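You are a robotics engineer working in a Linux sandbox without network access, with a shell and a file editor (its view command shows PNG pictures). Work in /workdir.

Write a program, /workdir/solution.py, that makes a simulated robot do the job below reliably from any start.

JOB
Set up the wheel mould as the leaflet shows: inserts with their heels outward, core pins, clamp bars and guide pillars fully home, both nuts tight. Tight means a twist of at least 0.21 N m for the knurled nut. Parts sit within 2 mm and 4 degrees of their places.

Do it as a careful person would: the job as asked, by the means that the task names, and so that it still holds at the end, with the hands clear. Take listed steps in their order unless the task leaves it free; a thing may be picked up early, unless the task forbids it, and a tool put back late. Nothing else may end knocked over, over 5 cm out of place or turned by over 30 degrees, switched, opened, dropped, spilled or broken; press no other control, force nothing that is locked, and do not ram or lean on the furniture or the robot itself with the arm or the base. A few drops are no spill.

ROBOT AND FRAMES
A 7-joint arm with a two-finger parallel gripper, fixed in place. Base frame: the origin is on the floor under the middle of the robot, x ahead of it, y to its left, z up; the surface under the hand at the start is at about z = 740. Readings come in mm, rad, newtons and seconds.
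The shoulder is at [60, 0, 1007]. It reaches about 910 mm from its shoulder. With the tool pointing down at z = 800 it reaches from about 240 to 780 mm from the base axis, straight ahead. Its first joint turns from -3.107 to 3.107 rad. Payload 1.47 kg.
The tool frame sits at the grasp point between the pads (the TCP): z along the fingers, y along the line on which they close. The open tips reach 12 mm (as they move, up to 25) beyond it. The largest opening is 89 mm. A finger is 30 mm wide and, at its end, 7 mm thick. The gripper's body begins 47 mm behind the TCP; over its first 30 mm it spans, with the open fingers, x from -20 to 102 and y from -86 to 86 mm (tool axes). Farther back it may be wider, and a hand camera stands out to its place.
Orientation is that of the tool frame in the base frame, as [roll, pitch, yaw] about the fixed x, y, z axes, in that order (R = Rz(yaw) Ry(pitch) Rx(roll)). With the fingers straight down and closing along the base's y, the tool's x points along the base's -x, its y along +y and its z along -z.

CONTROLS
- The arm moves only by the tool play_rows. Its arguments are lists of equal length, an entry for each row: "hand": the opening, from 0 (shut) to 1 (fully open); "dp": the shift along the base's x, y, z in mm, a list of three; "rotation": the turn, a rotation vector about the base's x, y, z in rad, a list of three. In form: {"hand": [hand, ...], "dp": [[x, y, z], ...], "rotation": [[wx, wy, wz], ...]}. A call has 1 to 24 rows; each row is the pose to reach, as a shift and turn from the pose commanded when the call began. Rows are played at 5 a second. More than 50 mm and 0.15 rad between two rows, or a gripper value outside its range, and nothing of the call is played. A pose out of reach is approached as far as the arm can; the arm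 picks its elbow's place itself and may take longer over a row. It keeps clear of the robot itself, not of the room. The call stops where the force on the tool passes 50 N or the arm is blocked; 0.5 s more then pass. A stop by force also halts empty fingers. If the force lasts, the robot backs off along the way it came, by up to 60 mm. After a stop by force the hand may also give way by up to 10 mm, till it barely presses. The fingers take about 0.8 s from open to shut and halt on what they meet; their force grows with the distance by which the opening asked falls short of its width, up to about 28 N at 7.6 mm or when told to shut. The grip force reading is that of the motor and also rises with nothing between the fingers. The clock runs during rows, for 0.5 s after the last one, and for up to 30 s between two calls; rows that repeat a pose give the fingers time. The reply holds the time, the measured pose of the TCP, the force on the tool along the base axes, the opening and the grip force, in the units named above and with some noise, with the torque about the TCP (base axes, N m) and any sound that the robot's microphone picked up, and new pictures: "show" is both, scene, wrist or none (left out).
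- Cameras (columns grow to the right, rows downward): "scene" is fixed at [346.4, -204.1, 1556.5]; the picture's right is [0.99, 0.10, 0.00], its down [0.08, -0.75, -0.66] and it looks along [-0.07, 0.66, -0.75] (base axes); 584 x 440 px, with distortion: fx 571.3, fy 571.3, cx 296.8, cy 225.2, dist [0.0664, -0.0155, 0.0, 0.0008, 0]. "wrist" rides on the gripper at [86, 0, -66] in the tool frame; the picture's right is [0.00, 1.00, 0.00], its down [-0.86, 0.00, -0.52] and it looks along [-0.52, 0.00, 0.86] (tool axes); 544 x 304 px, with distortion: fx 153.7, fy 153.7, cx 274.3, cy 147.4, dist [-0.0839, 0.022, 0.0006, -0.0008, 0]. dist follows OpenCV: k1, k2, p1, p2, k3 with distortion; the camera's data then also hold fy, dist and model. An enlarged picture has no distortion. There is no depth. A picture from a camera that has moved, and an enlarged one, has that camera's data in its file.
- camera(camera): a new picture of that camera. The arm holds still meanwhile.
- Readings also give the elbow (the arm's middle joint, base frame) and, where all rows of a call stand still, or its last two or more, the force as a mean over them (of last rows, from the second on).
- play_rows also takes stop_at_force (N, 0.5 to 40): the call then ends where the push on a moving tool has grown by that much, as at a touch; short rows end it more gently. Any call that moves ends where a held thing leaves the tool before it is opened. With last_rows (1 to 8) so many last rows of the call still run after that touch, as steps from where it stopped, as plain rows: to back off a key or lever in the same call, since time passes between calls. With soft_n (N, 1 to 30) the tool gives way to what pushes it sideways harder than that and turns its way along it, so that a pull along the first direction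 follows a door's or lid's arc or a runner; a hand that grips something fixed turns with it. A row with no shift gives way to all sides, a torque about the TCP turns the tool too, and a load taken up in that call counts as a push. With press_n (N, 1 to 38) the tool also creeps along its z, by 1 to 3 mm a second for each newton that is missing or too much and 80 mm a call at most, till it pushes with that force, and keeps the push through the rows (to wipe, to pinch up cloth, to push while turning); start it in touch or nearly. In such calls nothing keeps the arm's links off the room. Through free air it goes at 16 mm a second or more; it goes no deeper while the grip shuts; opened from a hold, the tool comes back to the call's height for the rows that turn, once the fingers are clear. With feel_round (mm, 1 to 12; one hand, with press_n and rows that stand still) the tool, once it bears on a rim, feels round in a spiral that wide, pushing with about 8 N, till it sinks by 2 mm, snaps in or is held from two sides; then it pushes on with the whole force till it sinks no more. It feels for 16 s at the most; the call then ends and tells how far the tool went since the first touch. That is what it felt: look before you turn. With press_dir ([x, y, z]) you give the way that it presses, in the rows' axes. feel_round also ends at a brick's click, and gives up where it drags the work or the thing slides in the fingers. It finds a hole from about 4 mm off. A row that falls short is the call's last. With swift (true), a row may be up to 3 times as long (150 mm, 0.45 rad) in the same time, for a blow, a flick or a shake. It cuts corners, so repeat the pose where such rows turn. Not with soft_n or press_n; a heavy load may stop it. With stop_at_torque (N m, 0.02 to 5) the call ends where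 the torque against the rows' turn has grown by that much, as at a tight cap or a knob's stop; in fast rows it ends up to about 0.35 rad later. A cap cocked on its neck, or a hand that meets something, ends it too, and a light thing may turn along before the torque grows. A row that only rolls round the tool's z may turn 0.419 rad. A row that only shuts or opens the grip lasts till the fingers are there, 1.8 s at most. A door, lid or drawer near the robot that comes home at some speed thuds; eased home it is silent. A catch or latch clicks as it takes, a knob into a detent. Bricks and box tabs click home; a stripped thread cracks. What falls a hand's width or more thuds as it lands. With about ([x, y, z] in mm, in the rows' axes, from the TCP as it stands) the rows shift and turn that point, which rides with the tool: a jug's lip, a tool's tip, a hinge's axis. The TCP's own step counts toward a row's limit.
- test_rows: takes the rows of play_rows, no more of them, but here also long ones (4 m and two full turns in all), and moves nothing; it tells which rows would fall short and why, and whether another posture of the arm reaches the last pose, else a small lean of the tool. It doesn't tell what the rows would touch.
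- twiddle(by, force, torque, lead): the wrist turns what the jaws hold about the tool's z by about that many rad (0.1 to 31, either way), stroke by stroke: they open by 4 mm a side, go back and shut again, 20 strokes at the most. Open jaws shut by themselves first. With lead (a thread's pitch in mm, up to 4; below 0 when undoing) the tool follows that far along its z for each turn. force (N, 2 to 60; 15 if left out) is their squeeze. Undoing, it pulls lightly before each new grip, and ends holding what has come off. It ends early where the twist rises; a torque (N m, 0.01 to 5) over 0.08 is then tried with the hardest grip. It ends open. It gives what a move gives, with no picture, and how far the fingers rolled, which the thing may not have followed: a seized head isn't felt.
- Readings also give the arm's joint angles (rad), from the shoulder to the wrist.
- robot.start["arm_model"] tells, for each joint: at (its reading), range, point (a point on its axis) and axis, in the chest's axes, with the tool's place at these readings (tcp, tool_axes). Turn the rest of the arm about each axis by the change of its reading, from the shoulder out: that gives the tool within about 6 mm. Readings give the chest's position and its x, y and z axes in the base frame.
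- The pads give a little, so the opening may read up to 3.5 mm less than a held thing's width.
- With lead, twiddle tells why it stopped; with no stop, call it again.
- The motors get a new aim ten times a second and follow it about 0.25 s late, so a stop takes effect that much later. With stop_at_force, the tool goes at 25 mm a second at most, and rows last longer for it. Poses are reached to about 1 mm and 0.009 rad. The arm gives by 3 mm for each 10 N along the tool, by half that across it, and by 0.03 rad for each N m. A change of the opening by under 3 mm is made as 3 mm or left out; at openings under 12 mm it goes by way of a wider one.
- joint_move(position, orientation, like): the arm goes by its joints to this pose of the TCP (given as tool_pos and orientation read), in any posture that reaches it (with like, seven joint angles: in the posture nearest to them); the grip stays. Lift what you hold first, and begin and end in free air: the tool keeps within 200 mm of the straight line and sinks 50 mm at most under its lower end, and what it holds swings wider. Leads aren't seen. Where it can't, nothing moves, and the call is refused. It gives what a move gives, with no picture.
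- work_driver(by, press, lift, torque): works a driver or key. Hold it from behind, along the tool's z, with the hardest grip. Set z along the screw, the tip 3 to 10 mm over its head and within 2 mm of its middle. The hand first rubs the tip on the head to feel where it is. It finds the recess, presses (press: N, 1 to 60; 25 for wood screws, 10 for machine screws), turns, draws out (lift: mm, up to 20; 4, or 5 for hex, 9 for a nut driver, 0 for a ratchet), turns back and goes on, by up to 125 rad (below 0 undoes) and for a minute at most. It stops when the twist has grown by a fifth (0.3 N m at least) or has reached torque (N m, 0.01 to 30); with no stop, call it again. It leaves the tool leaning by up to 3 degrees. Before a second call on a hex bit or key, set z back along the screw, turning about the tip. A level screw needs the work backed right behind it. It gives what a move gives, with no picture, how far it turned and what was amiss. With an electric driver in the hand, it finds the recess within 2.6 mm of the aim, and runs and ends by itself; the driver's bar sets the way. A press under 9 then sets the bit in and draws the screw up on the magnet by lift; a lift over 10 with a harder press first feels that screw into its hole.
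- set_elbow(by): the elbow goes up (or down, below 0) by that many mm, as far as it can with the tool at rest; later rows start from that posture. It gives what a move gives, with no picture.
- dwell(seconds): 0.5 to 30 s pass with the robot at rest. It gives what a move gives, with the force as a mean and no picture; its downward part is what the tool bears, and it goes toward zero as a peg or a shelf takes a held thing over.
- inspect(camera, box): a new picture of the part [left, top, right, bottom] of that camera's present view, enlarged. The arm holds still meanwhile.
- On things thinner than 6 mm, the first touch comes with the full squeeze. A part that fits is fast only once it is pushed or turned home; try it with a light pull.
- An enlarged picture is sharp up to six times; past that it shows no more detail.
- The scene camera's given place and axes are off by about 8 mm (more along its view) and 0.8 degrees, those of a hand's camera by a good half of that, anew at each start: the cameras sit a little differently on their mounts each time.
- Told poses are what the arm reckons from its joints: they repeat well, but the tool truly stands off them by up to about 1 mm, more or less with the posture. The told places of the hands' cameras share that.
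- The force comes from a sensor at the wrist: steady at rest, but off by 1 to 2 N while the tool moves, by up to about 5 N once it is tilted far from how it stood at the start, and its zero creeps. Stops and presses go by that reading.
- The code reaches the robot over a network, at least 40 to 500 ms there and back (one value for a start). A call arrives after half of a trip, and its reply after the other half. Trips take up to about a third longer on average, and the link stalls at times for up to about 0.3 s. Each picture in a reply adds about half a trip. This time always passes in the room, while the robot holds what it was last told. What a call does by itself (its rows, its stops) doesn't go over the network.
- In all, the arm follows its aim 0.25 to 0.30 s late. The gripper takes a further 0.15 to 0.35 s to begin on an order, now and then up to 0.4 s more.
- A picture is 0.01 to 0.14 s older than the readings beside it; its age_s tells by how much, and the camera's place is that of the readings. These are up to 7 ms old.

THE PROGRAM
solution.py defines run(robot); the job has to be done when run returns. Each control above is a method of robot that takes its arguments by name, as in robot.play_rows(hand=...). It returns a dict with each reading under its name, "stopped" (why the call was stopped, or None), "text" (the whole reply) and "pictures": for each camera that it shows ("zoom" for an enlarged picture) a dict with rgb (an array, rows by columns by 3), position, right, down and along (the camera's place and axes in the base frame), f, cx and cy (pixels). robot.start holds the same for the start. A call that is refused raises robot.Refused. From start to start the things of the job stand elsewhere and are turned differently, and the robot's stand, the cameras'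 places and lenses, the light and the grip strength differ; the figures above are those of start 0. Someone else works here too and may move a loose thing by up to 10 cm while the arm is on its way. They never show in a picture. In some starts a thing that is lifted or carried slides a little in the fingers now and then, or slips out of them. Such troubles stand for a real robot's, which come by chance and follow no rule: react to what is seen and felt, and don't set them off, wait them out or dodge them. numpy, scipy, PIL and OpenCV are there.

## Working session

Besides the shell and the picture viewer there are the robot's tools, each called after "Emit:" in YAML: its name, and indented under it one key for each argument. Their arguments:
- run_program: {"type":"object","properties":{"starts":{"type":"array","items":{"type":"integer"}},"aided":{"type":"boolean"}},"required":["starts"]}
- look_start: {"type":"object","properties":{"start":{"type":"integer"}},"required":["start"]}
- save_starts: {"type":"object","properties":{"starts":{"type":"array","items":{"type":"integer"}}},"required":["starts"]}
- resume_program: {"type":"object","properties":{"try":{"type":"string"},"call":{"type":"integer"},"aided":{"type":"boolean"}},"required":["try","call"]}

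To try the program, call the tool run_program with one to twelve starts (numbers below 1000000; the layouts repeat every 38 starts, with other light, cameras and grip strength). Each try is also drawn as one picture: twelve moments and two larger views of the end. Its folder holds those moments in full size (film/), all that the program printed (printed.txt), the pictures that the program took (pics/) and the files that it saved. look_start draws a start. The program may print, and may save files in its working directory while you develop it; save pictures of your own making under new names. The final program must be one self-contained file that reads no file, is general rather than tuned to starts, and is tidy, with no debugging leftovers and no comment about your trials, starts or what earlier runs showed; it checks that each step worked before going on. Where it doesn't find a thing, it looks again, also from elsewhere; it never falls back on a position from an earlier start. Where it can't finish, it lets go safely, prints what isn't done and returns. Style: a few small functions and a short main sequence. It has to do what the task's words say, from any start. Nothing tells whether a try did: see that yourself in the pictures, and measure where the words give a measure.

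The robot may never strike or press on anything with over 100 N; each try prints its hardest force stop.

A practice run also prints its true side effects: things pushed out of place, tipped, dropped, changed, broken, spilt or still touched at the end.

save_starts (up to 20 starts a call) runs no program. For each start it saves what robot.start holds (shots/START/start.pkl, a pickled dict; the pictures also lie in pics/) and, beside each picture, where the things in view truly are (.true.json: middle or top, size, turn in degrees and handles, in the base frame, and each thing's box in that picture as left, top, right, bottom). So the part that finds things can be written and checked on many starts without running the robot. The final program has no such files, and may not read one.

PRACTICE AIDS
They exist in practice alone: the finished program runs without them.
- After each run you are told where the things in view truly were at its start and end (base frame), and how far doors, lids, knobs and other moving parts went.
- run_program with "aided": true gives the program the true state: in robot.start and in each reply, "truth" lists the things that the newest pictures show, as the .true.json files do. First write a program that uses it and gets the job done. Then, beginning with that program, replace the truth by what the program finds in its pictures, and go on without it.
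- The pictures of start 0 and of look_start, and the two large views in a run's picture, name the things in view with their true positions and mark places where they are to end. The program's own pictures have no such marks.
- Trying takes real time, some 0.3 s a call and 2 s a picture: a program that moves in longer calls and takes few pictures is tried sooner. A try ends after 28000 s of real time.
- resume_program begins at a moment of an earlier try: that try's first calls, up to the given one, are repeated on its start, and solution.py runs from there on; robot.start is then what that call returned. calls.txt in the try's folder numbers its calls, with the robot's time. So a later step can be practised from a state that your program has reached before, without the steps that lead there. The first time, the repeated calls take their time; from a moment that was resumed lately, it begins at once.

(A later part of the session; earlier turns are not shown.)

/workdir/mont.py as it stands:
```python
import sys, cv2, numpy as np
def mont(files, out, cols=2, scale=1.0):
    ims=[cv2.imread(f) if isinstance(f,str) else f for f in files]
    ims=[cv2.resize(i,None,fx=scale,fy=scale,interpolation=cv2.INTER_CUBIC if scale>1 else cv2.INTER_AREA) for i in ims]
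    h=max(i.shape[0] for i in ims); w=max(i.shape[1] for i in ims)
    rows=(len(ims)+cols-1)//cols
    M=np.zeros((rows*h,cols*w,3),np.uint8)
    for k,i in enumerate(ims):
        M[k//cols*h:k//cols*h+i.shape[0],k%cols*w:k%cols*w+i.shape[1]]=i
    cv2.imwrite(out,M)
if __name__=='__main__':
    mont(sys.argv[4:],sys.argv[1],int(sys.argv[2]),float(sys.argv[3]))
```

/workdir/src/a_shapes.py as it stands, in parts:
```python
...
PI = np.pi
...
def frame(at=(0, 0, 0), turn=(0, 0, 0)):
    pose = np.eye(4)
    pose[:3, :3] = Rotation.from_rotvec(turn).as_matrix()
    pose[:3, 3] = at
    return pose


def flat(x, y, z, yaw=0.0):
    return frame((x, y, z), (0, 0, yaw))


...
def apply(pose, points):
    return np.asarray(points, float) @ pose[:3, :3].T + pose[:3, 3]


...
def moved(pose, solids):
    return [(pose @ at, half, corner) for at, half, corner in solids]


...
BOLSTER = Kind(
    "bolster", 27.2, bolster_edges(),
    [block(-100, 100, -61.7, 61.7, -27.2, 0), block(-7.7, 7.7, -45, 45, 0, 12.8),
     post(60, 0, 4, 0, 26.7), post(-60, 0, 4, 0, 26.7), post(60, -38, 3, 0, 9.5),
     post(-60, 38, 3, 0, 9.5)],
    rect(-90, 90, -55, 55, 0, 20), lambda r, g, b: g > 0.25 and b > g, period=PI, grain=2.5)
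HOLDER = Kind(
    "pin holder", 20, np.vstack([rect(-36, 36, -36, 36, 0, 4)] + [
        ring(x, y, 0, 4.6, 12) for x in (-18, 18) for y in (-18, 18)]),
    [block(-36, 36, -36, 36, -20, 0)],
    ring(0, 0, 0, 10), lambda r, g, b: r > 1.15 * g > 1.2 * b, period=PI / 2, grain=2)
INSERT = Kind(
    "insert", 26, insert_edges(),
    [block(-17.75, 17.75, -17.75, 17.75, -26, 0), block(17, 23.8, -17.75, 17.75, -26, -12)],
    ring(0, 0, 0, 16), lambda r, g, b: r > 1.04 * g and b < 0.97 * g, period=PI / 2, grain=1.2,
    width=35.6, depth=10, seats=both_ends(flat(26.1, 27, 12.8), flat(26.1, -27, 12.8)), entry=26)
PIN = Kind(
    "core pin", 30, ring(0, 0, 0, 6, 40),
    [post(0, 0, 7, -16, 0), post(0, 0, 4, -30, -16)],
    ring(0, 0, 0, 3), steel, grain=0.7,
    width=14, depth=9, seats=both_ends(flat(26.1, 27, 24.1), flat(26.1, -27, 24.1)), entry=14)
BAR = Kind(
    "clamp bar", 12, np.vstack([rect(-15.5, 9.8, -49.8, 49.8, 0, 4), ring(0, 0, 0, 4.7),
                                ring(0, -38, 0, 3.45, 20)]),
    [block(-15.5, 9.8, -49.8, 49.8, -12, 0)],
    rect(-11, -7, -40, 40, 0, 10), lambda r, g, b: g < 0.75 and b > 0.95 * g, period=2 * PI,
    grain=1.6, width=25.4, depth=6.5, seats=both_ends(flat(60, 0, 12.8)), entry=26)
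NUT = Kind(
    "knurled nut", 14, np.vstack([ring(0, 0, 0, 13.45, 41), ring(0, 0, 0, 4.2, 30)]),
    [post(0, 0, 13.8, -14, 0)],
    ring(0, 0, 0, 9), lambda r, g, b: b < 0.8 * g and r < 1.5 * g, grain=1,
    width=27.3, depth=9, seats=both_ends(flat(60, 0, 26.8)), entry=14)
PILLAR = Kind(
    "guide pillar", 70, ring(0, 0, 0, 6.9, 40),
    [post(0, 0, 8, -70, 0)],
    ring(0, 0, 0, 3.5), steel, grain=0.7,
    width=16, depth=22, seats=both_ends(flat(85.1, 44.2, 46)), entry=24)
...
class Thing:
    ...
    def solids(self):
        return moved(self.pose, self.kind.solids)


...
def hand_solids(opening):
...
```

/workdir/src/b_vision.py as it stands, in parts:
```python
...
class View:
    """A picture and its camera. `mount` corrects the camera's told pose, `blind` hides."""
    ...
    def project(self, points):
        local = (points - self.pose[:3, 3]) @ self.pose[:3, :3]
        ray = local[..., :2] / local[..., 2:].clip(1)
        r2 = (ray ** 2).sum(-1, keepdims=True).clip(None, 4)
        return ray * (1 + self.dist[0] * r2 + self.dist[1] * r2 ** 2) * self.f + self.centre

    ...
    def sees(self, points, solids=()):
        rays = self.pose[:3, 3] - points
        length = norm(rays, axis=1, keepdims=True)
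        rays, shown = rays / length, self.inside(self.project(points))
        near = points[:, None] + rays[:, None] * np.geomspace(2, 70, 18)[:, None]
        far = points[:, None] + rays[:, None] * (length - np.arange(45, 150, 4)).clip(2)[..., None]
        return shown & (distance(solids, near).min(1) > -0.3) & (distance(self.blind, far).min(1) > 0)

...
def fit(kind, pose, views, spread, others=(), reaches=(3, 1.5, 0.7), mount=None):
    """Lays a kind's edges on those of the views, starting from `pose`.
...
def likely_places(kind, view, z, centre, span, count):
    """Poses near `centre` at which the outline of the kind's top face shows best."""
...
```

Emit:
run_program:
  starts: [1,3,4,5,7,8,13,17]

```text
start 1: the program ran to its end; ended at 51 s after 32 calls; force stops 0; side effects: none; picture: runs/006_start1/film.png
truly, at the start (base frame, mm): cavity insert middle [414.0, 243.0, 753.0], turned -178.0 degrees; core pin middle [585.0, 231.0, 755.0], turned -1.0 degrees; cavity insert middle [83.0, 534.0, 753.0], turned 118.0 degrees; core pin middle [563.0, 432.0, 755.0], turned 19.0 degrees; cavity insert middle [231.0, 648.0, 753.0], turned 157.0 degrees; core pin middle [515.0, 481.0, 755.0], turned -138.0 degrees; cavity insert middle [299.0, 532.0, 753.0], turned 58.0 degrees; core pin middle [546.0, 383.0, 755.0], turned 18.0 degrees; clamp bar middle [308.0, 285.0, 746.0], turned 7.0 degrees; guide pillar middle [191.0, 426.0, 775.0], turned -13.0 degrees; clamp bar middle [464.0, 149.0, 746.0], turned -3.0 degrees; guide pillar middle [122.0, 486.0, 775.0], turned -40.0 degrees; knurled nut middle [494.0, 253.0, 747.0], turned -109.0 degrees; knurled nut middle [715.0, 347.0, 747.0], turned -62.0 degrees; mould bolster middle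 [394.0, 422.0, 767.0], turned -45.0 degrees; red tape gun middle [-54.0, 702.0, 769.0], turned -25.0 degrees
truly, at the end (base frame, mm): cavity insert middle [414.0, 243.0, 753.0], turned -178.0 degrees; core pin middle [585.0, 231.0, 755.0], turned -1.0 degrees; cavity insert middle [83.0, 534.0, 753.0], turned 118.0 degrees; core pin middle [563.0, 432.0, 755.0], turned 19.0 degrees; cavity insert middle [231.0, 648.0, 753.0], turned 157.0 degrees; core pin middle [515.0, 481.0, 755.0], turned -138.0 degrees; cavity insert middle [299.0, 532.0, 753.0], turned 58.0 degrees; core pin middle [546.0, 383.0, 755.0], turned 18.0 degrees; clamp bar middle [308.0, 285.0, 746.0], turned 7.0 degrees; guide pillar middle [191.0, 426.0, 775.0], turned -13.0 degrees; clamp bar middle [464.0, 149.0, 746.0], turned -3.0 degrees; guide pillar middle [122.0, 486.0, 775.0], turned -40.0 degrees; knurled nut middle [494.0, 253.0, 747.0], turned -109.0 degrees; knurled nut middle [715.0, 347.0, 747.0], turned -62.0 degrees; mould bolster middle [394.0, 422.0, 767.0], turned -45.0 degrees; shipping label middle [85.0, 799.0, 815.0], turned -45.0 degrees
[57.1, -66.0, 1296.8] [57.1, -66.0, 1296.8] [1.536, -0.4, 0.003, 2.22, 0.003, 1.321, -1.606] None
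0.79083806
[1.124, 0.126, -0.264, 1.951, 0.035, 1.068, -1.501] 1.4749768359996924
[1.323, 0.346, -0.332, 1.852, 0.131, 0.969, -0.616] 0.528235712997736
[1.344, 0.066, -0.44, 2.121, 0.033, 0.958, 0.112] -0.1366432906717705
[1.447, 0.48, -0.611, 1.761, 0.316, 1.005, 1.518] -1.7256487834689196
[1.695, 0.124, -0.801, 2.15, 0.115, 0.904, 2.409] -2.4954200465125376
0.8653631284916201 [390.   417.88 767.2 ] -45.15574804635394 [ 1.5  -2.79 -0.46] [ 5.95 -4.39  3.75]
[array([-0.61,  0.45, -0.84]), array([ 0.02, -0.07, -0.23]), array([ 0.09, -0.13,  0.16]), array([ 0.04, -0.  , -0.23]), array([0.14, 0.  , 0.36])]
[1.834, 0.305, -0.576, 1.618, 0.169, 1.267, 2.016] -2.130136345800981
[1.662, 0.007, -0.684, 1.948, 0.005, 1.185, 1.761] -1.7655599533521764
[1.401, 0.024, -0.852, 1.936, 0.021, 1.189, 1.328] -1.3456433983076723
[1.194, 0.099, -0.784, 1.869, 0.079, 1.199, -1.97] 1.9115684123561287
[1.388, -0.023, -0.529, 1.977, -0.014, 1.18, -1.489] 1.4997333614846902
[1.531, 0.168, -0.309, 1.759, 0.052, 1.22, -1.145] 1.1074553602235717
real 27 calls 33

start 3: the program ran to its end; ended at 47 s after 32 calls; force stops 0; side effects: none; picture: runs/006_start3/film.png
truly, at the start (base frame, mm): cavity insert middle [315.0, 377.0, 753.0], turned 75.0 degrees; core pin middle [427.0, -176.0, 755.0], turned 177.0 degrees; cavity insert middle [436.0, 224.0, 753.0], turned 39.0 degrees; core pin middle [599.0, 178.0, 755.0], turned 43.0 degrees; cavity insert middle [556.0, 299.0, 753.0], turned -13.0 degrees; core pin middle [361.0, -45.0, 755.0], turned -179.0 degrees; cavity insert middle [297.0, 231.0, 753.0], turned 34.0 degrees; core pin middle [607.0, -73.0, 755.0], turned -116.0 degrees; clamp bar middle [333.0, -124.0, 746.0], turned 72.0 degrees; guide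 pillar middle [263.0, 172.0, 775.0], turned -88.0 degrees; clamp bar middle [318.0, 100.0, 746.0], turned -118.0 degrees; guide pillar middle [411.0, 298.0, 775.0], turned -89.0 degrees; knurled nut middle [373.0, 16.0, 747.0], turned 145.0 degrees; knurled nut middle [418.0, -101.0, 747.0], turned 79.0 degrees; mould bolster middle [478.0, 70.0, 767.0], turned -90.0 degrees; core pin holder middle [510.0, -135.0, 750.0], turned -90.0 degrees
truly, at the end (base frame, mm): cavity insert middle [315.0, 377.0, 753.0], turned 75.0 degrees; core pin middle [427.0, -176.0, 755.0], turned 177.0 degrees; cavity insert middle [436.0, 224.0, 753.0], turned 39.0 degrees; core pin middle [599.0, 178.0, 755.0], turned 43.0 degrees; cavity insert middle [556.0, 299.0, 753.0], turned -13.0 degrees; core pin middle [361.0, -45.0, 755.0], turned -179.0 degrees; cavity insert middle [297.0, 231.0, 753.0], turned 34.0 degrees; core pin middle [607.0, -73.0, 755.0], turned -116.0 degrees; clamp bar middle [333.0, -124.0, 746.0], turned 72.0 degrees; guide pillar middle [263.0, 172.0, 775.0], turned -88.0 degrees; clamp bar middle [318.0, 100.0, 746.0], turned -118.0 degrees; guide pillar middle [411.0, 298.0, 775.0], turned -89.0 degrees; knurled nut middle [373.0, 16.0, 747.0], turned 145.0 degrees; knurled nut middle [418.0, -101.0, 747.0], turned 79.0 degrees; mould bolster middle [478.0, 70.0, 767.0], turned -90.0 degrees; shipping label middle [525.0, 555.0, 815.0], turned -90.0 degrees
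[116.9, -141.1, 1262.9] [65.9, -58.0, 1298.9] [1.079, -0.305, -0.67, 2.183, -0.199, 1.206, -2.634] None
0.76232904
[0.698, -0.367, -0.538, 2.414, -0.213, 1.059, -1.246] 1.42603043464086
[0.724, 0.0, -0.4, 2.286, 0.002, 0.857, -0.433] 0.4305512510424414
[0.564, -0.333, -0.349, 2.512, -0.14, 0.944, 0.335] -0.22111387120618264
[0.449, 0.065, -0.255, 2.241, 0.026, 0.841, 1.777] -1.7976414025811105
[0.468, -0.288, -0.26, 2.541, -0.094, 0.883, 2.658] -2.5816011170097775
0.924022346368715 [471.43  69.45 767.2 ] -90.27941224772773 [-3.19  2.23 -5.19] [-1.48 -0.77  1.74]
[array([-0.23,  0.08, -0.77]), array([ 0.26, -0.06, -0.39]), array([ 0.06, -0.03,  0.13]), array([-0.18, -0.05, -0.24]), array([ 0.26, -0.11,  0.46])]
[0.717, -0.042, -0.012, 2.002, 0.002, 1.18, 2.281] -2.282921423362308
[0.572, -0.387, -0.262, 2.325, -0.103, 1.19, 1.943] -1.8523140003702734
[0.408, -0.463, -0.59, 2.316, -0.264, 1.227, 1.534] -1.297703526302638
[1.019, -0.901, -1.068, 2.203, -0.756, 1.504, -1.337] 1.9977839016355956
[1.234, -0.728, -0.881, 2.321, -0.552, 1.37, -0.946] 1.452781353575781
[1.578, -0.267, -0.895, 2.121, -0.225, 1.203, -0.78] 0.9661579205232096
real 27 calls 33

start 4: the program ran to its end; ended at 46 s after 32 calls; force stops 0; side effects: none; picture: runs/006_start4/film.png
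truly, at the start (base frame, mm): cavity insert middle [227.0, 393.0, 753.0], turned -21.0 degrees; core pin middle [428.0, 308.0, 755.0], turned -156.0 degrees; cavity insert middle [-11.0, 575.0, 753.0], turned -8.0 degrees; core pin middle [435.0, 483.0, 755.0], turned -131.0 degrees; cavity insert middle [249.0, 782.0, 753.0], turned 33.0 degrees; core pin middle [470.0, 314.0, 755.0], turned -105.0 degrees; cavity insert middle [130.0, 464.0, 753.0], turned -27.0 degrees; core pin middle [402.0, 375.0, 755.0], turned 158.0 degrees; clamp bar middle [91.0, 701.0, 746.0], turned -160.0 degrees; guide pillar middle [102.0, 581.0, 775.0], turned -59.0 degrees; clamp bar middle [334.0, 322.0, 746.0], turned -42.0 degrees; guide pillar middle [124.0, 543.0, 775.0], turned -36.0 degrees; knurled nut middle [362.0, 222.0, 747.0], turned -117.0 degrees; knurled nut middle [567.0, 386.0, 747.0], turned -47.0 degrees; mould bolster middle [288.0, 529.0, 767.0], turned -45.0 degrees; core pin holder middle [456.0, 407.0, 750.0], turned -45.0 degrees
truly, at the end (base frame, mm): cavity insert middle [227.0, 393.0, 753.0], turned -21.0 degrees; core pin middle [428.0, 308.0, 755.0], turned -156.0 degrees; cavity insert middle [-11.0, 575.0, 753.0], turned -8.0 degrees; core pin middle [435.0, 483.0, 755.0], turned -131.0 degrees; cavity insert middle [249.0, 782.0, 753.0], turned 33.0 degrees; core pin middle [470.0, 314.0, 755.0], turned -105.0 degrees; cavity insert middle [130.0, 464.0, 753.0], turned -27.0 degrees; core pin middle [402.0, 375.0, 755.0], turned 158.0 degrees; clamp bar middle [91.0, 701.0, 746.0], turned -160.0 degrees; guide pillar middle [102.0, 581.0, 775.0], turned -59.0 degrees; clamp bar middle [334.0, 322.0, 746.0], turned -42.0 degrees; guide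 pillar middle [124.0, 543.0, 775.0], turned -36.0 degrees; knurled nut middle [362.0, 222.0, 747.0], turned -117.0 degrees; knurled nut middle [567.0, 386.0, 747.0], turned -47.0 degrees; mould bolster middle [288.0, 529.0, 767.0], turned -45.0 degrees; shipping label middle [-22.0, 905.0, 815.0], turned -45.0 degrees
[22.0, -88.1, 1288.9] [22.0, -88.1, 1288.9] [1.171, -0.506, 0.009, 2.246, 0.003, 1.401, -1.965] None
0.74363774
[1.054, 0.187, 0.093, 1.868, -0.023, 1.091, -1.185] 1.2002767013192779
[1.264, 0.485, 0.007, 1.621, -0.009, 1.03, -0.283] 0.28829799312121906
[1.293, 0.176, -0.094, 1.974, 0.024, 0.988, 0.41] -0.4274013974097608
[1.422, 0.538, -0.311, 1.597, 0.185, 1.037, 1.852] -1.9672843929522066
[1.625, 0.223, -0.445, 2.0, 0.119, 0.939, 2.705] -2.79218029952969
0.8878348214285714 [282.44 523.03 767.2 ] -44.86582051077109 [ 0.76 -3.78 -8.46] [-1.65 -8.67  0.97]
[array([-0.36, -0.35, -0.71]), array([0.07, 0.03, 0.05]), array([0.12, 0.01, 0.14]), array([-0.08,  0.03,  0.01]), array([-0.07,  0.22, -0.25])]
[1.679, 0.658, -0.23, 1.042, 0.138, 1.457, 2.265] -2.3306127128063796
[1.55, 0.178, -0.312, 1.745, 0.058, 1.227, 2.009] -2.0502681358346053
[1.33, -0.021, -0.449, 1.976, -0.009, 1.185, 1.663] -1.6570144236498094
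[1.18, -0.024, -0.431, 1.979, -0.005, 1.185, -1.609] 1.6134913362832126
[1.346, 0.093, -0.197, 1.847, 0.019, 1.208, -1.215] 1.2007051072684005
[1.553, 0.463, -0.112, 1.335, 0.051, 1.347, -0.916] 0.8863892864758247
real 25 calls 33

start 5: the program ran to its end; ended at 50 s after 32 calls; force stops 0; side effects: none; picture: runs/006_start5/film.png
truly, at the start (base frame, mm): cavity insert middle [268.0, 293.0, 753.0], turned 27.0 degrees; core pin middle [583.0, 205.0, 755.0], turned 35.0 degrees; cavity insert middle [235.0, 521.0, 753.0], turned 25.0 degrees; core pin middle [405.0, 239.0, 755.0], turned -146.0 degrees; cavity insert middle [202.0, 377.0, 753.0], turned -113.0 degrees; core pin middle [666.0, 303.0, 755.0], turned -138.0 degrees; cavity insert middle [110.0, 546.0, 753.0], turned 101.0 degrees; core pin middle [265.0, 180.0, 755.0], turned -65.0 degrees; clamp bar middle [219.0, 252.0, 746.0], turned -140.0 degrees; guide pillar middle [122.0, 322.0, 775.0], turned -58.0 degrees; clamp bar middle [493.0, 155.0, 746.0], turned -101.0 degrees; guide pillar middle [221.0, 431.0, 775.0], turned -41.0 degrees; knurled nut middle [374.0, 164.0, 747.0], turned 23.0 degrees; knurled nut middle [696.0, 340.0, 747.0], turned -127.0 degrees; mould bolster middle [359.0, 387.0, 767.0], turned -45.0 degrees; mould leaflet middle [490.0, 594.0, 873.0], turned -50.0 degrees
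truly, at the end (base frame, mm): cavity insert middle [268.0, 293.0, 753.0], turned 27.0 degrees; core pin middle [583.0, 205.0, 755.0], turned 35.0 degrees; cavity insert middle [235.0, 521.0, 753.0], turned 25.0 degrees; core pin middle [405.0, 239.0, 755.0], turned -146.0 degrees; cavity insert middle [202.0, 377.0, 753.0], turned -113.0 degrees; core pin middle [666.0, 303.0, 755.0], turned -138.0 degrees; cavity insert middle [110.0, 546.0, 753.0], turned 101.0 degrees; core pin middle [265.0, 180.0, 755.0], turned -65.0 degrees; clamp bar middle [219.0, 252.0, 746.0], turned -140.0 degrees; guide pillar middle [122.0, 322.0, 775.0], turned -58.0 degrees; clamp bar middle [493.0, 155.0, 746.0], turned -101.0 degrees; guide pillar middle [221.0, 431.0, 775.0], turned -41.0 degrees; knurled nut middle [374.0, 164.0, 747.0], turned 23.0 degrees; knurled nut middle [696.0, 340.0, 747.0], turned -127.0 degrees; mould bolster middle [359.0, 387.0, 767.0], turned -45.0 degrees; mould leaflet middle [490.0, 594.0, 873.0], turned -50.0 degrees
[54.9, -14.0, 1304.1] [54.9, -14.0, 1304.1] [1.162, -0.229, -0.019, 2.115, -0.003, 1.255, -1.997] None
0.79459417
[0.976, -0.059, -0.077, 2.164, -0.005, 1.038, -1.44] 1.4440472178461592
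[1.058, 0.171, 0.003, 2.07, -0.002, 0.901, -0.492] 0.49460835559189853
[0.99, -0.113, -0.049, 2.32, -0.009, 0.93, 0.175] -0.16688621914458146
[1.094, 0.243, -0.155, 2.009, 0.052, 0.894, 1.709] -1.7461309969156482
[1.117, -0.082, -0.178, 2.346, -0.014, 0.873, 2.531] -2.5208649070256692
0.9089893914014517 [353.32 381.9  767.2 ] -44.98796027792808 [ 1.49 -1.12 -3.95] [-8.78  4.11  3.23]
[array([-0.22,  0.02, -0.97]), array([ 0.24, -0.06, -0.06]), array([ 0.  ,  0.02, -0.05]), array([-0.02, -0.08, -0.1 ]), array([ 0.02,  0.14, -0.05])]
[1.321, 0.115, 0.084, 1.817, -0.014, 1.208, 2.194] -2.1841278692011485
[1.101, -0.162, -0.091, 2.128, -0.016, 1.171, 1.803] -1.7903898981562412
[0.962, -0.162, -0.403, 2.117, -0.068, 1.171, 1.375] -1.3197354269798325
[1.11, -0.112, -0.679, 2.049, -0.073, 1.176, -1.894] 1.9534761586137535
[1.321, -0.211, -0.421, 2.159, -0.096, 1.173, -1.41] 1.4907520809558914
[1.468, 0.014, -0.173, 1.936, -0.002, 1.196, -1.061] 1.0619733001288818
real 27 calls 33

start 7: the program ran to its end; ended at 60 s after 34 calls; force stops 0; side effects: none; picture: runs/006_start7/film.png
truly, at the start (base frame, mm): cavity insert middle [374.0, 556.0, 753.0], turned 56.0 degrees; core pin middle [568.0, 130.0, 755.0], turned 127.0 degrees; cavity insert middle [298.0, 437.0, 753.0], turned -154.0 degrees; core pin middle [673.0, 222.0, 755.0], turned 99.0 degrees; cavity insert middle [389.0, 385.0, 753.0], turned -138.0 degrees; core pin middle [767.0, 101.0, 755.0], turned -140.0 degrees; cavity insert middle [232.0, 373.0, 753.0], turned 56.0 degrees; core pin middle [696.0, 60.0, 755.0], turned -106.0 degrees; clamp bar middle [286.0, 262.0, 746.0], turned 28.0 degrees; guide pillar middle [360.0, 177.0, 775.0], turned -77.0 degrees; clamp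 bar middle [529.0, 85.0, 746.0], turned 17.0 degrees; guide pillar middle [298.0, 329.0, 775.0], turned -35.0 degrees; knurled nut middle [470.0, 143.0, 747.0], turned 34.0 degrees; knurled nut middle [399.0, 250.0, 747.0], turned 96.0 degrees
truly, at the end (base frame, mm): cavity insert middle [374.0, 556.0, 753.0], turned 56.0 degrees; core pin middle [568.0, 130.0, 755.0], turned 127.0 degrees; cavity insert middle [298.0, 437.0, 753.0], turned -154.0 degrees; core pin middle [673.0, 222.0, 755.0], turned 99.0 degrees; cavity insert middle [389.0, 385.0, 753.0], turned -138.0 degrees; core pin middle [767.0, 101.0, 755.0], turned -140.0 degrees; cavity insert middle [232.0, 373.0, 753.0], turned 56.0 degrees; core pin middle [696.0, 60.0, 755.0], turned -106.0 degrees; clamp bar middle [286.0, 262.0, 746.0], turned 28.0 degrees; guide pillar middle [360.0, 177.0, 775.0], turned -77.0 degrees; clamp bar middle [529.0, 85.0, 746.0], turned 17.0 degrees; guide pillar middle [298.0, 329.0, 775.0], turned -35.0 degrees; knurled nut middle [470.0, 143.0, 747.0], turned 34.0 degrees; knurled nut middle [399.0, 250.0, 747.0], turned 96.0 degrees; mould bolster middle [536.0, 281.0, 767.0], turned -45.0 degrees; shipping label middle [226.0, 658.0, 815.0], turned -45.0 degrees
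[79.0, 242.2, 1178.9] [33.1, 212.0, 1214.0] [-1.29, -0.934, 0.682, 2.171, 0.536, 1.745, 2.412] None
0.83241004
[-0.312, 0.222, 0.815, 1.908, -0.178, 1.087, -1.766] 1.8956132089501656
[0.033, 0.365, 0.7, 1.908, -0.286, 0.969, -0.696] 0.8961326628347335
[-0.065, 0.124, 0.588, 2.063, -0.079, 0.976, -0.211] 0.2694293488632198
[0.244, 0.447, 0.391, 1.749, -0.192, 0.988, 1.51] -1.3859717624267867
[0.229, 0.138, 0.286, 2.093, -0.045, 0.92, 2.128] -2.0944589657673047
0.8575418994413407 [531.35 277.68 767.2 ] -44.811218073180726 [1.14 3.28 5.1 ] [ 6.55  8.07 -9.45]
[array([ 0.02, -0.09, -0.85]), array([-0.09,  0.01, -0.15]), array([ 0.25, -0.06,  0.4 ]), array([-0.07,  0.12,  0.17]), array([ 0.11, -0.26,  0.47])]
[0.457, 0.014, 0.529, 1.941, -0.01, 1.194, 1.772] -1.7638793195542393
[0.246, 0.023, 0.312, 1.925, -0.002, 1.194, 1.342] -1.3387562939998332
[0.075, 0.297, 0.159, 1.58, -0.052, 1.265, 1.023] -0.9878180573352267
[-0.262, 0.476, 0.52, 1.381, -0.236, 1.346, -2.094] 2.23455925291809
[-0.182, 0.094, 0.653, 1.866, -0.063, 1.201, -1.864] 1.9117546631152553
[0.021, -0.028, 0.826, 1.974, 0.023, 1.185, -1.524] 1.5045483661009271
real 28 calls 35

start 8: the program ran to its end; ended at 39 s after 32 calls; force stops 0; side effects: none; picture: runs/006_start8/film.png
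truly, at the start (base frame, mm): cavity insert middle [321.0, 386.0, 753.0], turned -41.0 degrees; core pin middle [379.0, 309.0, 755.0], turned 143.0 degrees; cavity insert middle [177.0, 779.0, 753.0], turned -15.0 degrees; core pin middle [419.0, 603.0, 755.0], turned -166.0 degrees; cavity insert middle [80.0, 588.0, 753.0], turned 72.0 degrees; core pin middle [343.0, 332.0, 755.0], turned -108.0 degrees; cavity insert middle [124.0, 482.0, 753.0], turned -39.0 degrees; core pin middle [326.0, 285.0, 755.0], turned 58.0 degrees; clamp bar middle [253.0, 359.0, 746.0], turned 39.0 degrees; guide pillar middle [186.0, 543.0, 775.0], turned -24.0 degrees; clamp bar middle [457.0, 362.0, 746.0], turned -50.0 degrees; guide pillar middle [205.0, 459.0, 775.0], turned -68.0 degrees; knurled nut middle [403.0, 204.0, 747.0], turned 138.0 degrees; knurled nut middle [591.0, 293.0, 747.0], turned 165.0 degrees; mould bolster middle [394.0, 493.0, 767.0], turned -45.0 degrees
truly, at the end (base frame, mm): cavity insert middle [321.0, 386.0, 753.0], turned -41.0 degrees; core pin middle [379.0, 309.0, 755.0], turned 143.0 degrees; cavity insert middle [177.0, 779.0, 753.0], turned -15.0 degrees; core pin middle [419.0, 603.0, 755.0], turned -166.0 degrees; cavity insert middle [80.0, 588.0, 753.0], turned 72.0 degrees; core pin middle [343.0, 332.0, 755.0], turned -108.0 degrees; cavity insert middle [124.0, 482.0, 753.0], turned -39.0 degrees; core pin middle [326.0, 285.0, 755.0], turned 58.0 degrees; clamp bar middle [253.0, 359.0, 746.0], turned 39.0 degrees; guide pillar middle [186.0, 543.0, 775.0], turned -24.0 degrees; clamp bar middle [457.0, 362.0, 746.0], turned -50.0 degrees; guide pillar middle [205.0, 459.0, 775.0], turned -68.0 degrees; knurled nut middle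 [403.0, 204.0, 747.0], turned 138.0 degrees; knurled nut middle [591.0, 293.0, 747.0], turned 165.0 degrees; mould bolster middle [394.0, 493.0, 767.0], turned -45.0 degrees; shipping label middle [85.0, 870.0, 815.0], turned -45.0 degrees
[44.1, -41.1, 1301.0] [44.1, -41.1, 1301.0] [1.239, -0.325, 0.042, 2.011, 0.014, 1.456, -1.864] None
0.8277072
[1.0, 0.223, -0.052, 1.822, 0.01, 1.096, -1.398] 1.391322883647221
[1.203, 0.546, -0.143, 1.529, 0.087, 1.073, -0.518] 0.46636035748693416
[1.258, 0.257, -0.279, 1.878, 0.082, 1.014, 0.175] -0.23158694932926238
[1.356, 0.665, -0.487, 1.443, 0.325, 1.117, 1.613] -1.7971154260517626
[1.658, 0.351, -0.726, 1.899, 0.278, 0.986, 2.391] -2.5846340970575294
0.9150837988826815 [388.04 488.62 767.2 ] -44.922085594246724 [-1.6   0.16 -2.08] [ 0.63 -2.88 -0.05]
[array([-0.18, -0.02, -0.65]), array([ 0.25, -0.11, -0.4 ]), array([0.01, 0.04, 0.13]), array([-0.07, -0.21, -0.26]), array([ 0.04,  0.25, -0.06])]
[1.7, 0.579, -0.494, 1.22, 0.26, 1.407, 2.014] -2.1532486287426793
[1.58, 0.246, -0.588, 1.691, 0.14, 1.248, 1.742] -1.8385892661486887
[1.375, 0.206, -0.766, 1.766, 0.152, 1.23, 1.349] -1.4594423655695867
[0.991, 0.201, -0.471, 1.73, 0.094, 1.229, -1.857] 1.7909140468650122
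[1.201, 0.171, -0.278, 1.751, 0.049, 1.229, -1.449] 1.4121558751854035
[1.44, 0.41, -0.197, 1.421, 0.082, 1.319, -1.122] 1.0727876371451321
real 25 calls 33

start 13: the program ran to its end; ended at 48 s after 32 calls; force stops 0; side effects: none; picture: runs/006_start13/film.png
truly, at the start (base frame, mm): cavity insert middle [430.0, 470.0, 753.0], turned 125.0 degrees; core pin middle [160.0, 595.0, 755.0], turned -59.0 degrees; cavity insert middle [131.0, 653.0, 753.0], turned -23.0 degrees; core pin middle [331.0, 341.0, 755.0], turned 154.0 degrees; cavity insert middle [-25.0, 491.0, 753.0], turned 116.0 degrees; core pin middle [290.0, 356.0, 755.0], turned 22.0 degrees; cavity insert middle [164.0, 731.0, 753.0], turned -162.0 degrees; core pin middle [397.0, 526.0, 755.0], turned -13.0 degrees; clamp bar middle [55.0, 431.0, 746.0], turned 77.0 degrees; guide pillar middle [104.0, 493.0, 775.0], turned -42.0 degrees; clamp bar middle [183.0, 357.0, 746.0], turned -149.0 degrees; guide pillar middle [5.0, 564.0, 775.0], turned -40.0 degrees; knurled nut middle [316.0, 598.0, 747.0], turned -107.0 degrees; knurled nut middle [290.0, 205.0, 747.0], turned -93.0 degrees; core pin holder middle [421.0, 371.0, 750.0], turned -45.0 degrees; mould bolster middle [253.0, 493.0, 767.0], turned -45.0 degrees
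truly, at the end (base frame, mm): cavity insert middle [430.0, 470.0, 753.0], turned 125.0 degrees; core pin middle [160.0, 595.0, 755.0], turned -59.0 degrees; cavity insert middle [131.0, 653.0, 753.0], turned -23.0 degrees; core pin middle [331.0, 341.0, 755.0], turned 154.0 degrees; cavity insert middle [-25.0, 491.0, 753.0], turned 116.0 degrees; core pin middle [290.0, 356.0, 755.0], turned 22.0 degrees; cavity insert middle [164.0, 731.0, 753.0], turned -162.0 degrees; core pin middle [397.0, 526.0, 755.0], turned -13.0 degrees; clamp bar middle [55.0, 431.0, 746.0], turned 77.0 degrees; guide pillar middle [104.0, 493.0, 775.0], turned -42.0 degrees; clamp bar middle [183.0, 357.0, 746.0], turned -149.0 degrees; guide pillar middle [5.0, 564.0, 775.0], turned -40.0 degrees; knurled nut middle [316.0, 598.0, 747.0], turned -107.0 degrees; knurled nut middle [290.0, 205.0, 747.0], turned -93.0 degrees; mould bolster middle [253.0, 493.0, 767.0], turned -45.0 degrees; shipping label middle [-57.0, 870.0, 815.0], turned -45.0 degrees
[82.9, 14.9, 1303.1] [82.9, 14.9, 1303.1] [0.574, -0.084, 0.002, 2.04, -0.002, 1.185, -2.567] None
0.7901363
[0.803, 0.049, 0.382, 2.046, -0.021, 1.052, -1.15] 1.1655874169892906
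[1.007, 0.384, 0.353, 1.805, -0.155, 0.981, -0.14] 0.24334191014688766
[0.976, 0.051, 0.284, 2.133, -0.016, 0.96, 0.499] -0.48748309300827053
[1.143, 0.386, 0.08, 1.805, -0.037, 0.953, 2.035] -2.0100577908229686
[1.229, 0.075, 0.03, 2.162, -0.002, 0.902, 2.848] -2.8463070821311636
0.9061976549413735 [247.46 488.28 767.2 ] -44.87971184446362 [ 1.08  0.77 -5.8 ] [-0.16 -2.37 -0.96]
[array([-0.16,  0.25, -0.38]), array([ 0.08, -0.05, -0.13]), array([-0.  , -0.1 ,  0.07]), array([-0.01, -0.06, -0.31]), array([0.1 , 0.02, 0.14])]
[1.426, 0.49, 0.243, 1.309, -0.115, 1.361, 2.45] -2.384431833048147
[1.159, 0.026, 0.155, 1.925, -0.003, 1.19, 2.098] -2.09600777426724
[0.941, -0.182, -0.051, 2.149, -0.01, 1.176, 1.681] -1.6716567460981548
[1.216, -0.209, -0.438, 2.155, -0.094, 1.176, -1.534] 1.6121460167922796
[1.37, -0.065, -0.168, 2.026, -0.012, 1.178, -1.147] 1.1553212586666026
[1.574, 0.318, -0.059, 1.545, 0.023, 1.285, -0.85] 0.8345019231444333
real 27 calls 33

start 17: the program ran to its end; ended at 42 s after 32 calls; force stops 0; side effects: none; picture: runs/006_start17/film.png
truly, at the start (base frame, mm): cavity insert middle [19.0, 628.0, 753.0], turned -61.0 degrees; core pin middle [291.0, 722.0, 755.0], turned 61.0 degrees; cavity insert middle [206.0, 707.0, 753.0], turned 67.0 degrees; core pin middle [375.0, 397.0, 755.0], turned -35.0 degrees; cavity insert middle [97.0, 491.0, 753.0], turned -27.0 degrees; core pin middle [321.0, 435.0, 755.0], turned -121.0 degrees; cavity insert middle [160.0, 798.0, 753.0], turned 63.0 degrees; core pin middle [406.0, 382.0, 755.0], turned -126.0 degrees; clamp bar middle [159.0, 581.0, 746.0], turned 134.0 degrees; guide pillar middle [190.0, 553.0, 775.0], turned -29.0 degrees; clamp bar middle [268.0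, 380.0, 746.0], turned 157.0 degrees; guide pillar middle [55.0, 703.0, 775.0], turned -34.0 degrees; knurled nut middle [535.0, 377.0, 747.0], turned -55.0 degrees; knurled nut middle [482.0, 342.0, 747.0], turned -89.0 degrees; mould bolster middle [323.0, 564.0, 767.0], turned -45.0 degrees; core pin holder middle [491.0, 442.0, 750.0], turned -45.0 degrees
truly, at the end (base frame, mm): cavity insert middle [19.0, 628.0, 753.0], turned -61.0 degrees; core pin middle [291.0, 722.0, 755.0], turned 61.0 degrees; cavity insert middle [206.0, 707.0, 753.0], turned 67.0 degrees; core pin middle [375.0, 397.0, 755.0], turned -35.0 degrees; cavity insert middle [97.0, 491.0, 753.0], turned -27.0 degrees; core pin middle [321.0, 435.0, 755.0], turned -121.0 degrees; cavity insert middle [160.0, 798.0, 753.0], turned 63.0 degrees; core pin middle [406.0, 382.0, 755.0], turned -126.0 degrees; clamp bar middle [159.0, 581.0, 746.0], turned 134.0 degrees; guide pillar middle [190.0, 553.0, 775.0], turned -29.0 degrees; clamp bar middle [268.0, 380.0, 746.0], turned 157.0 degrees; guide pillar middle [55.0, 703.0, 775.0], turned -34.0 degrees; knurled nut middle [535.0, 377.0, 747.0], turned -55.0 degrees; knurled nut middle [482.0, 342.0, 747.0], turned -89.0 degrees; mould bolster middle [323.0, 564.0, 767.0], turned -45.0 degrees; shipping label middle [14.0, 940.0, 815.0], turned -45.0 degrees
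[44.8, -35.0, 1302.0] [44.8, -35.0, 1302.0] [1.157, -0.305, -0.009, 2.019, -0.003, 1.429, -1.995] None
0.81877565
[1.087, 0.346, 0.035, 1.653, -0.007, 1.147, -1.216] 1.2218920640607847
[1.304, 0.677, -0.089, 1.314, 0.058, 1.152, -0.344] 0.3142955454256908
[1.374, 0.351, -0.223, 1.747, 0.089, 1.051, 0.346] -0.40594936395040015
[1.443, 0.764, -0.447, 1.265, 0.328, 1.185, 1.782] -1.952422409367141
[1.758, 0.449, -0.677, 1.765, 0.321, 1.037, 2.548] -2.761890784098295
0.8559463986599665 [317.43 559.04 767.2 ] -44.987094463394705 [-3.19  0.74  2.11] [2.08 6.06 2.46]
[array([-0.4 , -0.2 , -1.14]), array([ 0.35, -0.24, -0.52]), array([ 0.08,  0.03, -0.1 ]), array([ 0.  , -0.08, -0.02]), array([-0.04,  0.25,  0.09])]
[1.754, 0.681, -0.456, 1.049, 0.283, 1.468, 2.143] -2.2746443234257754
[1.651, 0.372, -0.527, 1.525, 0.195, 1.297, 1.881] -2.0052952509350495
[1.497, 0.185, -0.684, 1.777, 0.126, 1.223, 1.56] -1.6524834044505723
[1.166, 0.157, -0.443, 1.78, 0.072, 1.222, -1.653] 1.6017478149794275
[1.421, 0.264, -0.34, 1.635, 0.091, 1.258, -1.288] 1.225853271160254
[1.562, 0.66, -0.243, 1.044, 0.147, 1.456, -0.998] 0.9296552365959387
real 26 calls 33
```

```bash
cd /workdir; ls runs
```

```text
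001_start0
003_start0
004_start0
005_start0
006_start1
006_start13
006_start17
006_start3
006_start4
006_start5
006_start7
006_start8
```

```bash
cd /workdir; cat > util.py <<'E'
import pickle,json,time,glob,sys
from mont import mont
exec(''.join(open(f).read() for f in sorted(glob.glob('src/[a-e]_*.py'))))
np.set_printoptions(precision=2,suppress=True,linewidth=200)
NAMES={'cavity insert':INSERT,'core pin':PIN,'clamp bar':BAR,'guide pillar':PILLAR,'knurled nut':NUT,'core pin holder':HOLDER}
def truth(s):
    t=json.load(open(f'shots/{s%38}/pics/000_scene.true.json'))['things']; o=[]
    for x in t:
        k=NAMES.get(x['name'])
        if k:
            p=flat(*x['centre'][:2],x['foot_top_z'][1],np.radians(x['yaw']))@flat({INSERT:-3,BAR:2.85}.get(k,0),0,0); o.append(Thing(k,p))
    return o
def pose_of(st): return frame(st['tool_pos'],Rotation.from_euler('xyz',st['orientation']).as_rotvec())
def views_of(run,mount=np.eye(4)):
    L=pickle.load(open(f'runs/{run}/log.pkl','rb')); V=[]
    for i,(n,k,o) in enumerate(L):
        if 'tool_pos' in o: st=o
        if n in('camera','inspect'):
            v=View(list(o['pictures'].values())[0],mount,moved(pose_of(st),hand_solids(st['opening'])[4:])); v.call=i; v.st=st; v.n=n; V.append(v)
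    return V
def show(v,things=(),k=1.5):
    im=cv2.resize(v.rgb[...,::-1],None,fx=k,fy=k,interpolation=cv2.INTER_CUBIC)
    for t in things:
        P=apply(t.pose,t.kind.edges[:,:3]); P=P[v.sees(P,t.solids())]
        for u in v.project(P): cv2.circle(im,tuple(np.round(((u+.5)*k-.5)*8).astype(int).tolist()),6,(0,0,255),-1,cv2.LINE_AA,3)
    return im
E
cat > t2.py <<'E'
from util import *
C={}
for s in (1,3,4,5,7,8,13,17):
    V=views_of(f'006_start{s}')
    B=likely_places(BOLSTER,V[0],767.2,(400,350),500,1)[0].pose
    if B[:2,1]@B[:2,3]<0: B=B@flat(0,0,0,PI)
    t=fit(BOLSTER,B,V[:5],(8,8,0,0,0,.05),reaches=(10,7,5,3,2,1,.7),mount=(5,5,5,.012,.012,.012))
    C[s]=(t.pose,inv(V[0].told)@V[0].pose)
pickle.dump(C,open('cal.pkl','wb'))
V=views_of('006_start5',C[5][1]); W=views_of('006_start17',C[17][1])
mont([show(v,k=1) for v in V[6::2]+W[6::2]+[V[1],V[5],V[7]]],'v/a.png',3,1)
E
python3 t2.py
```

```text
(no output)
```

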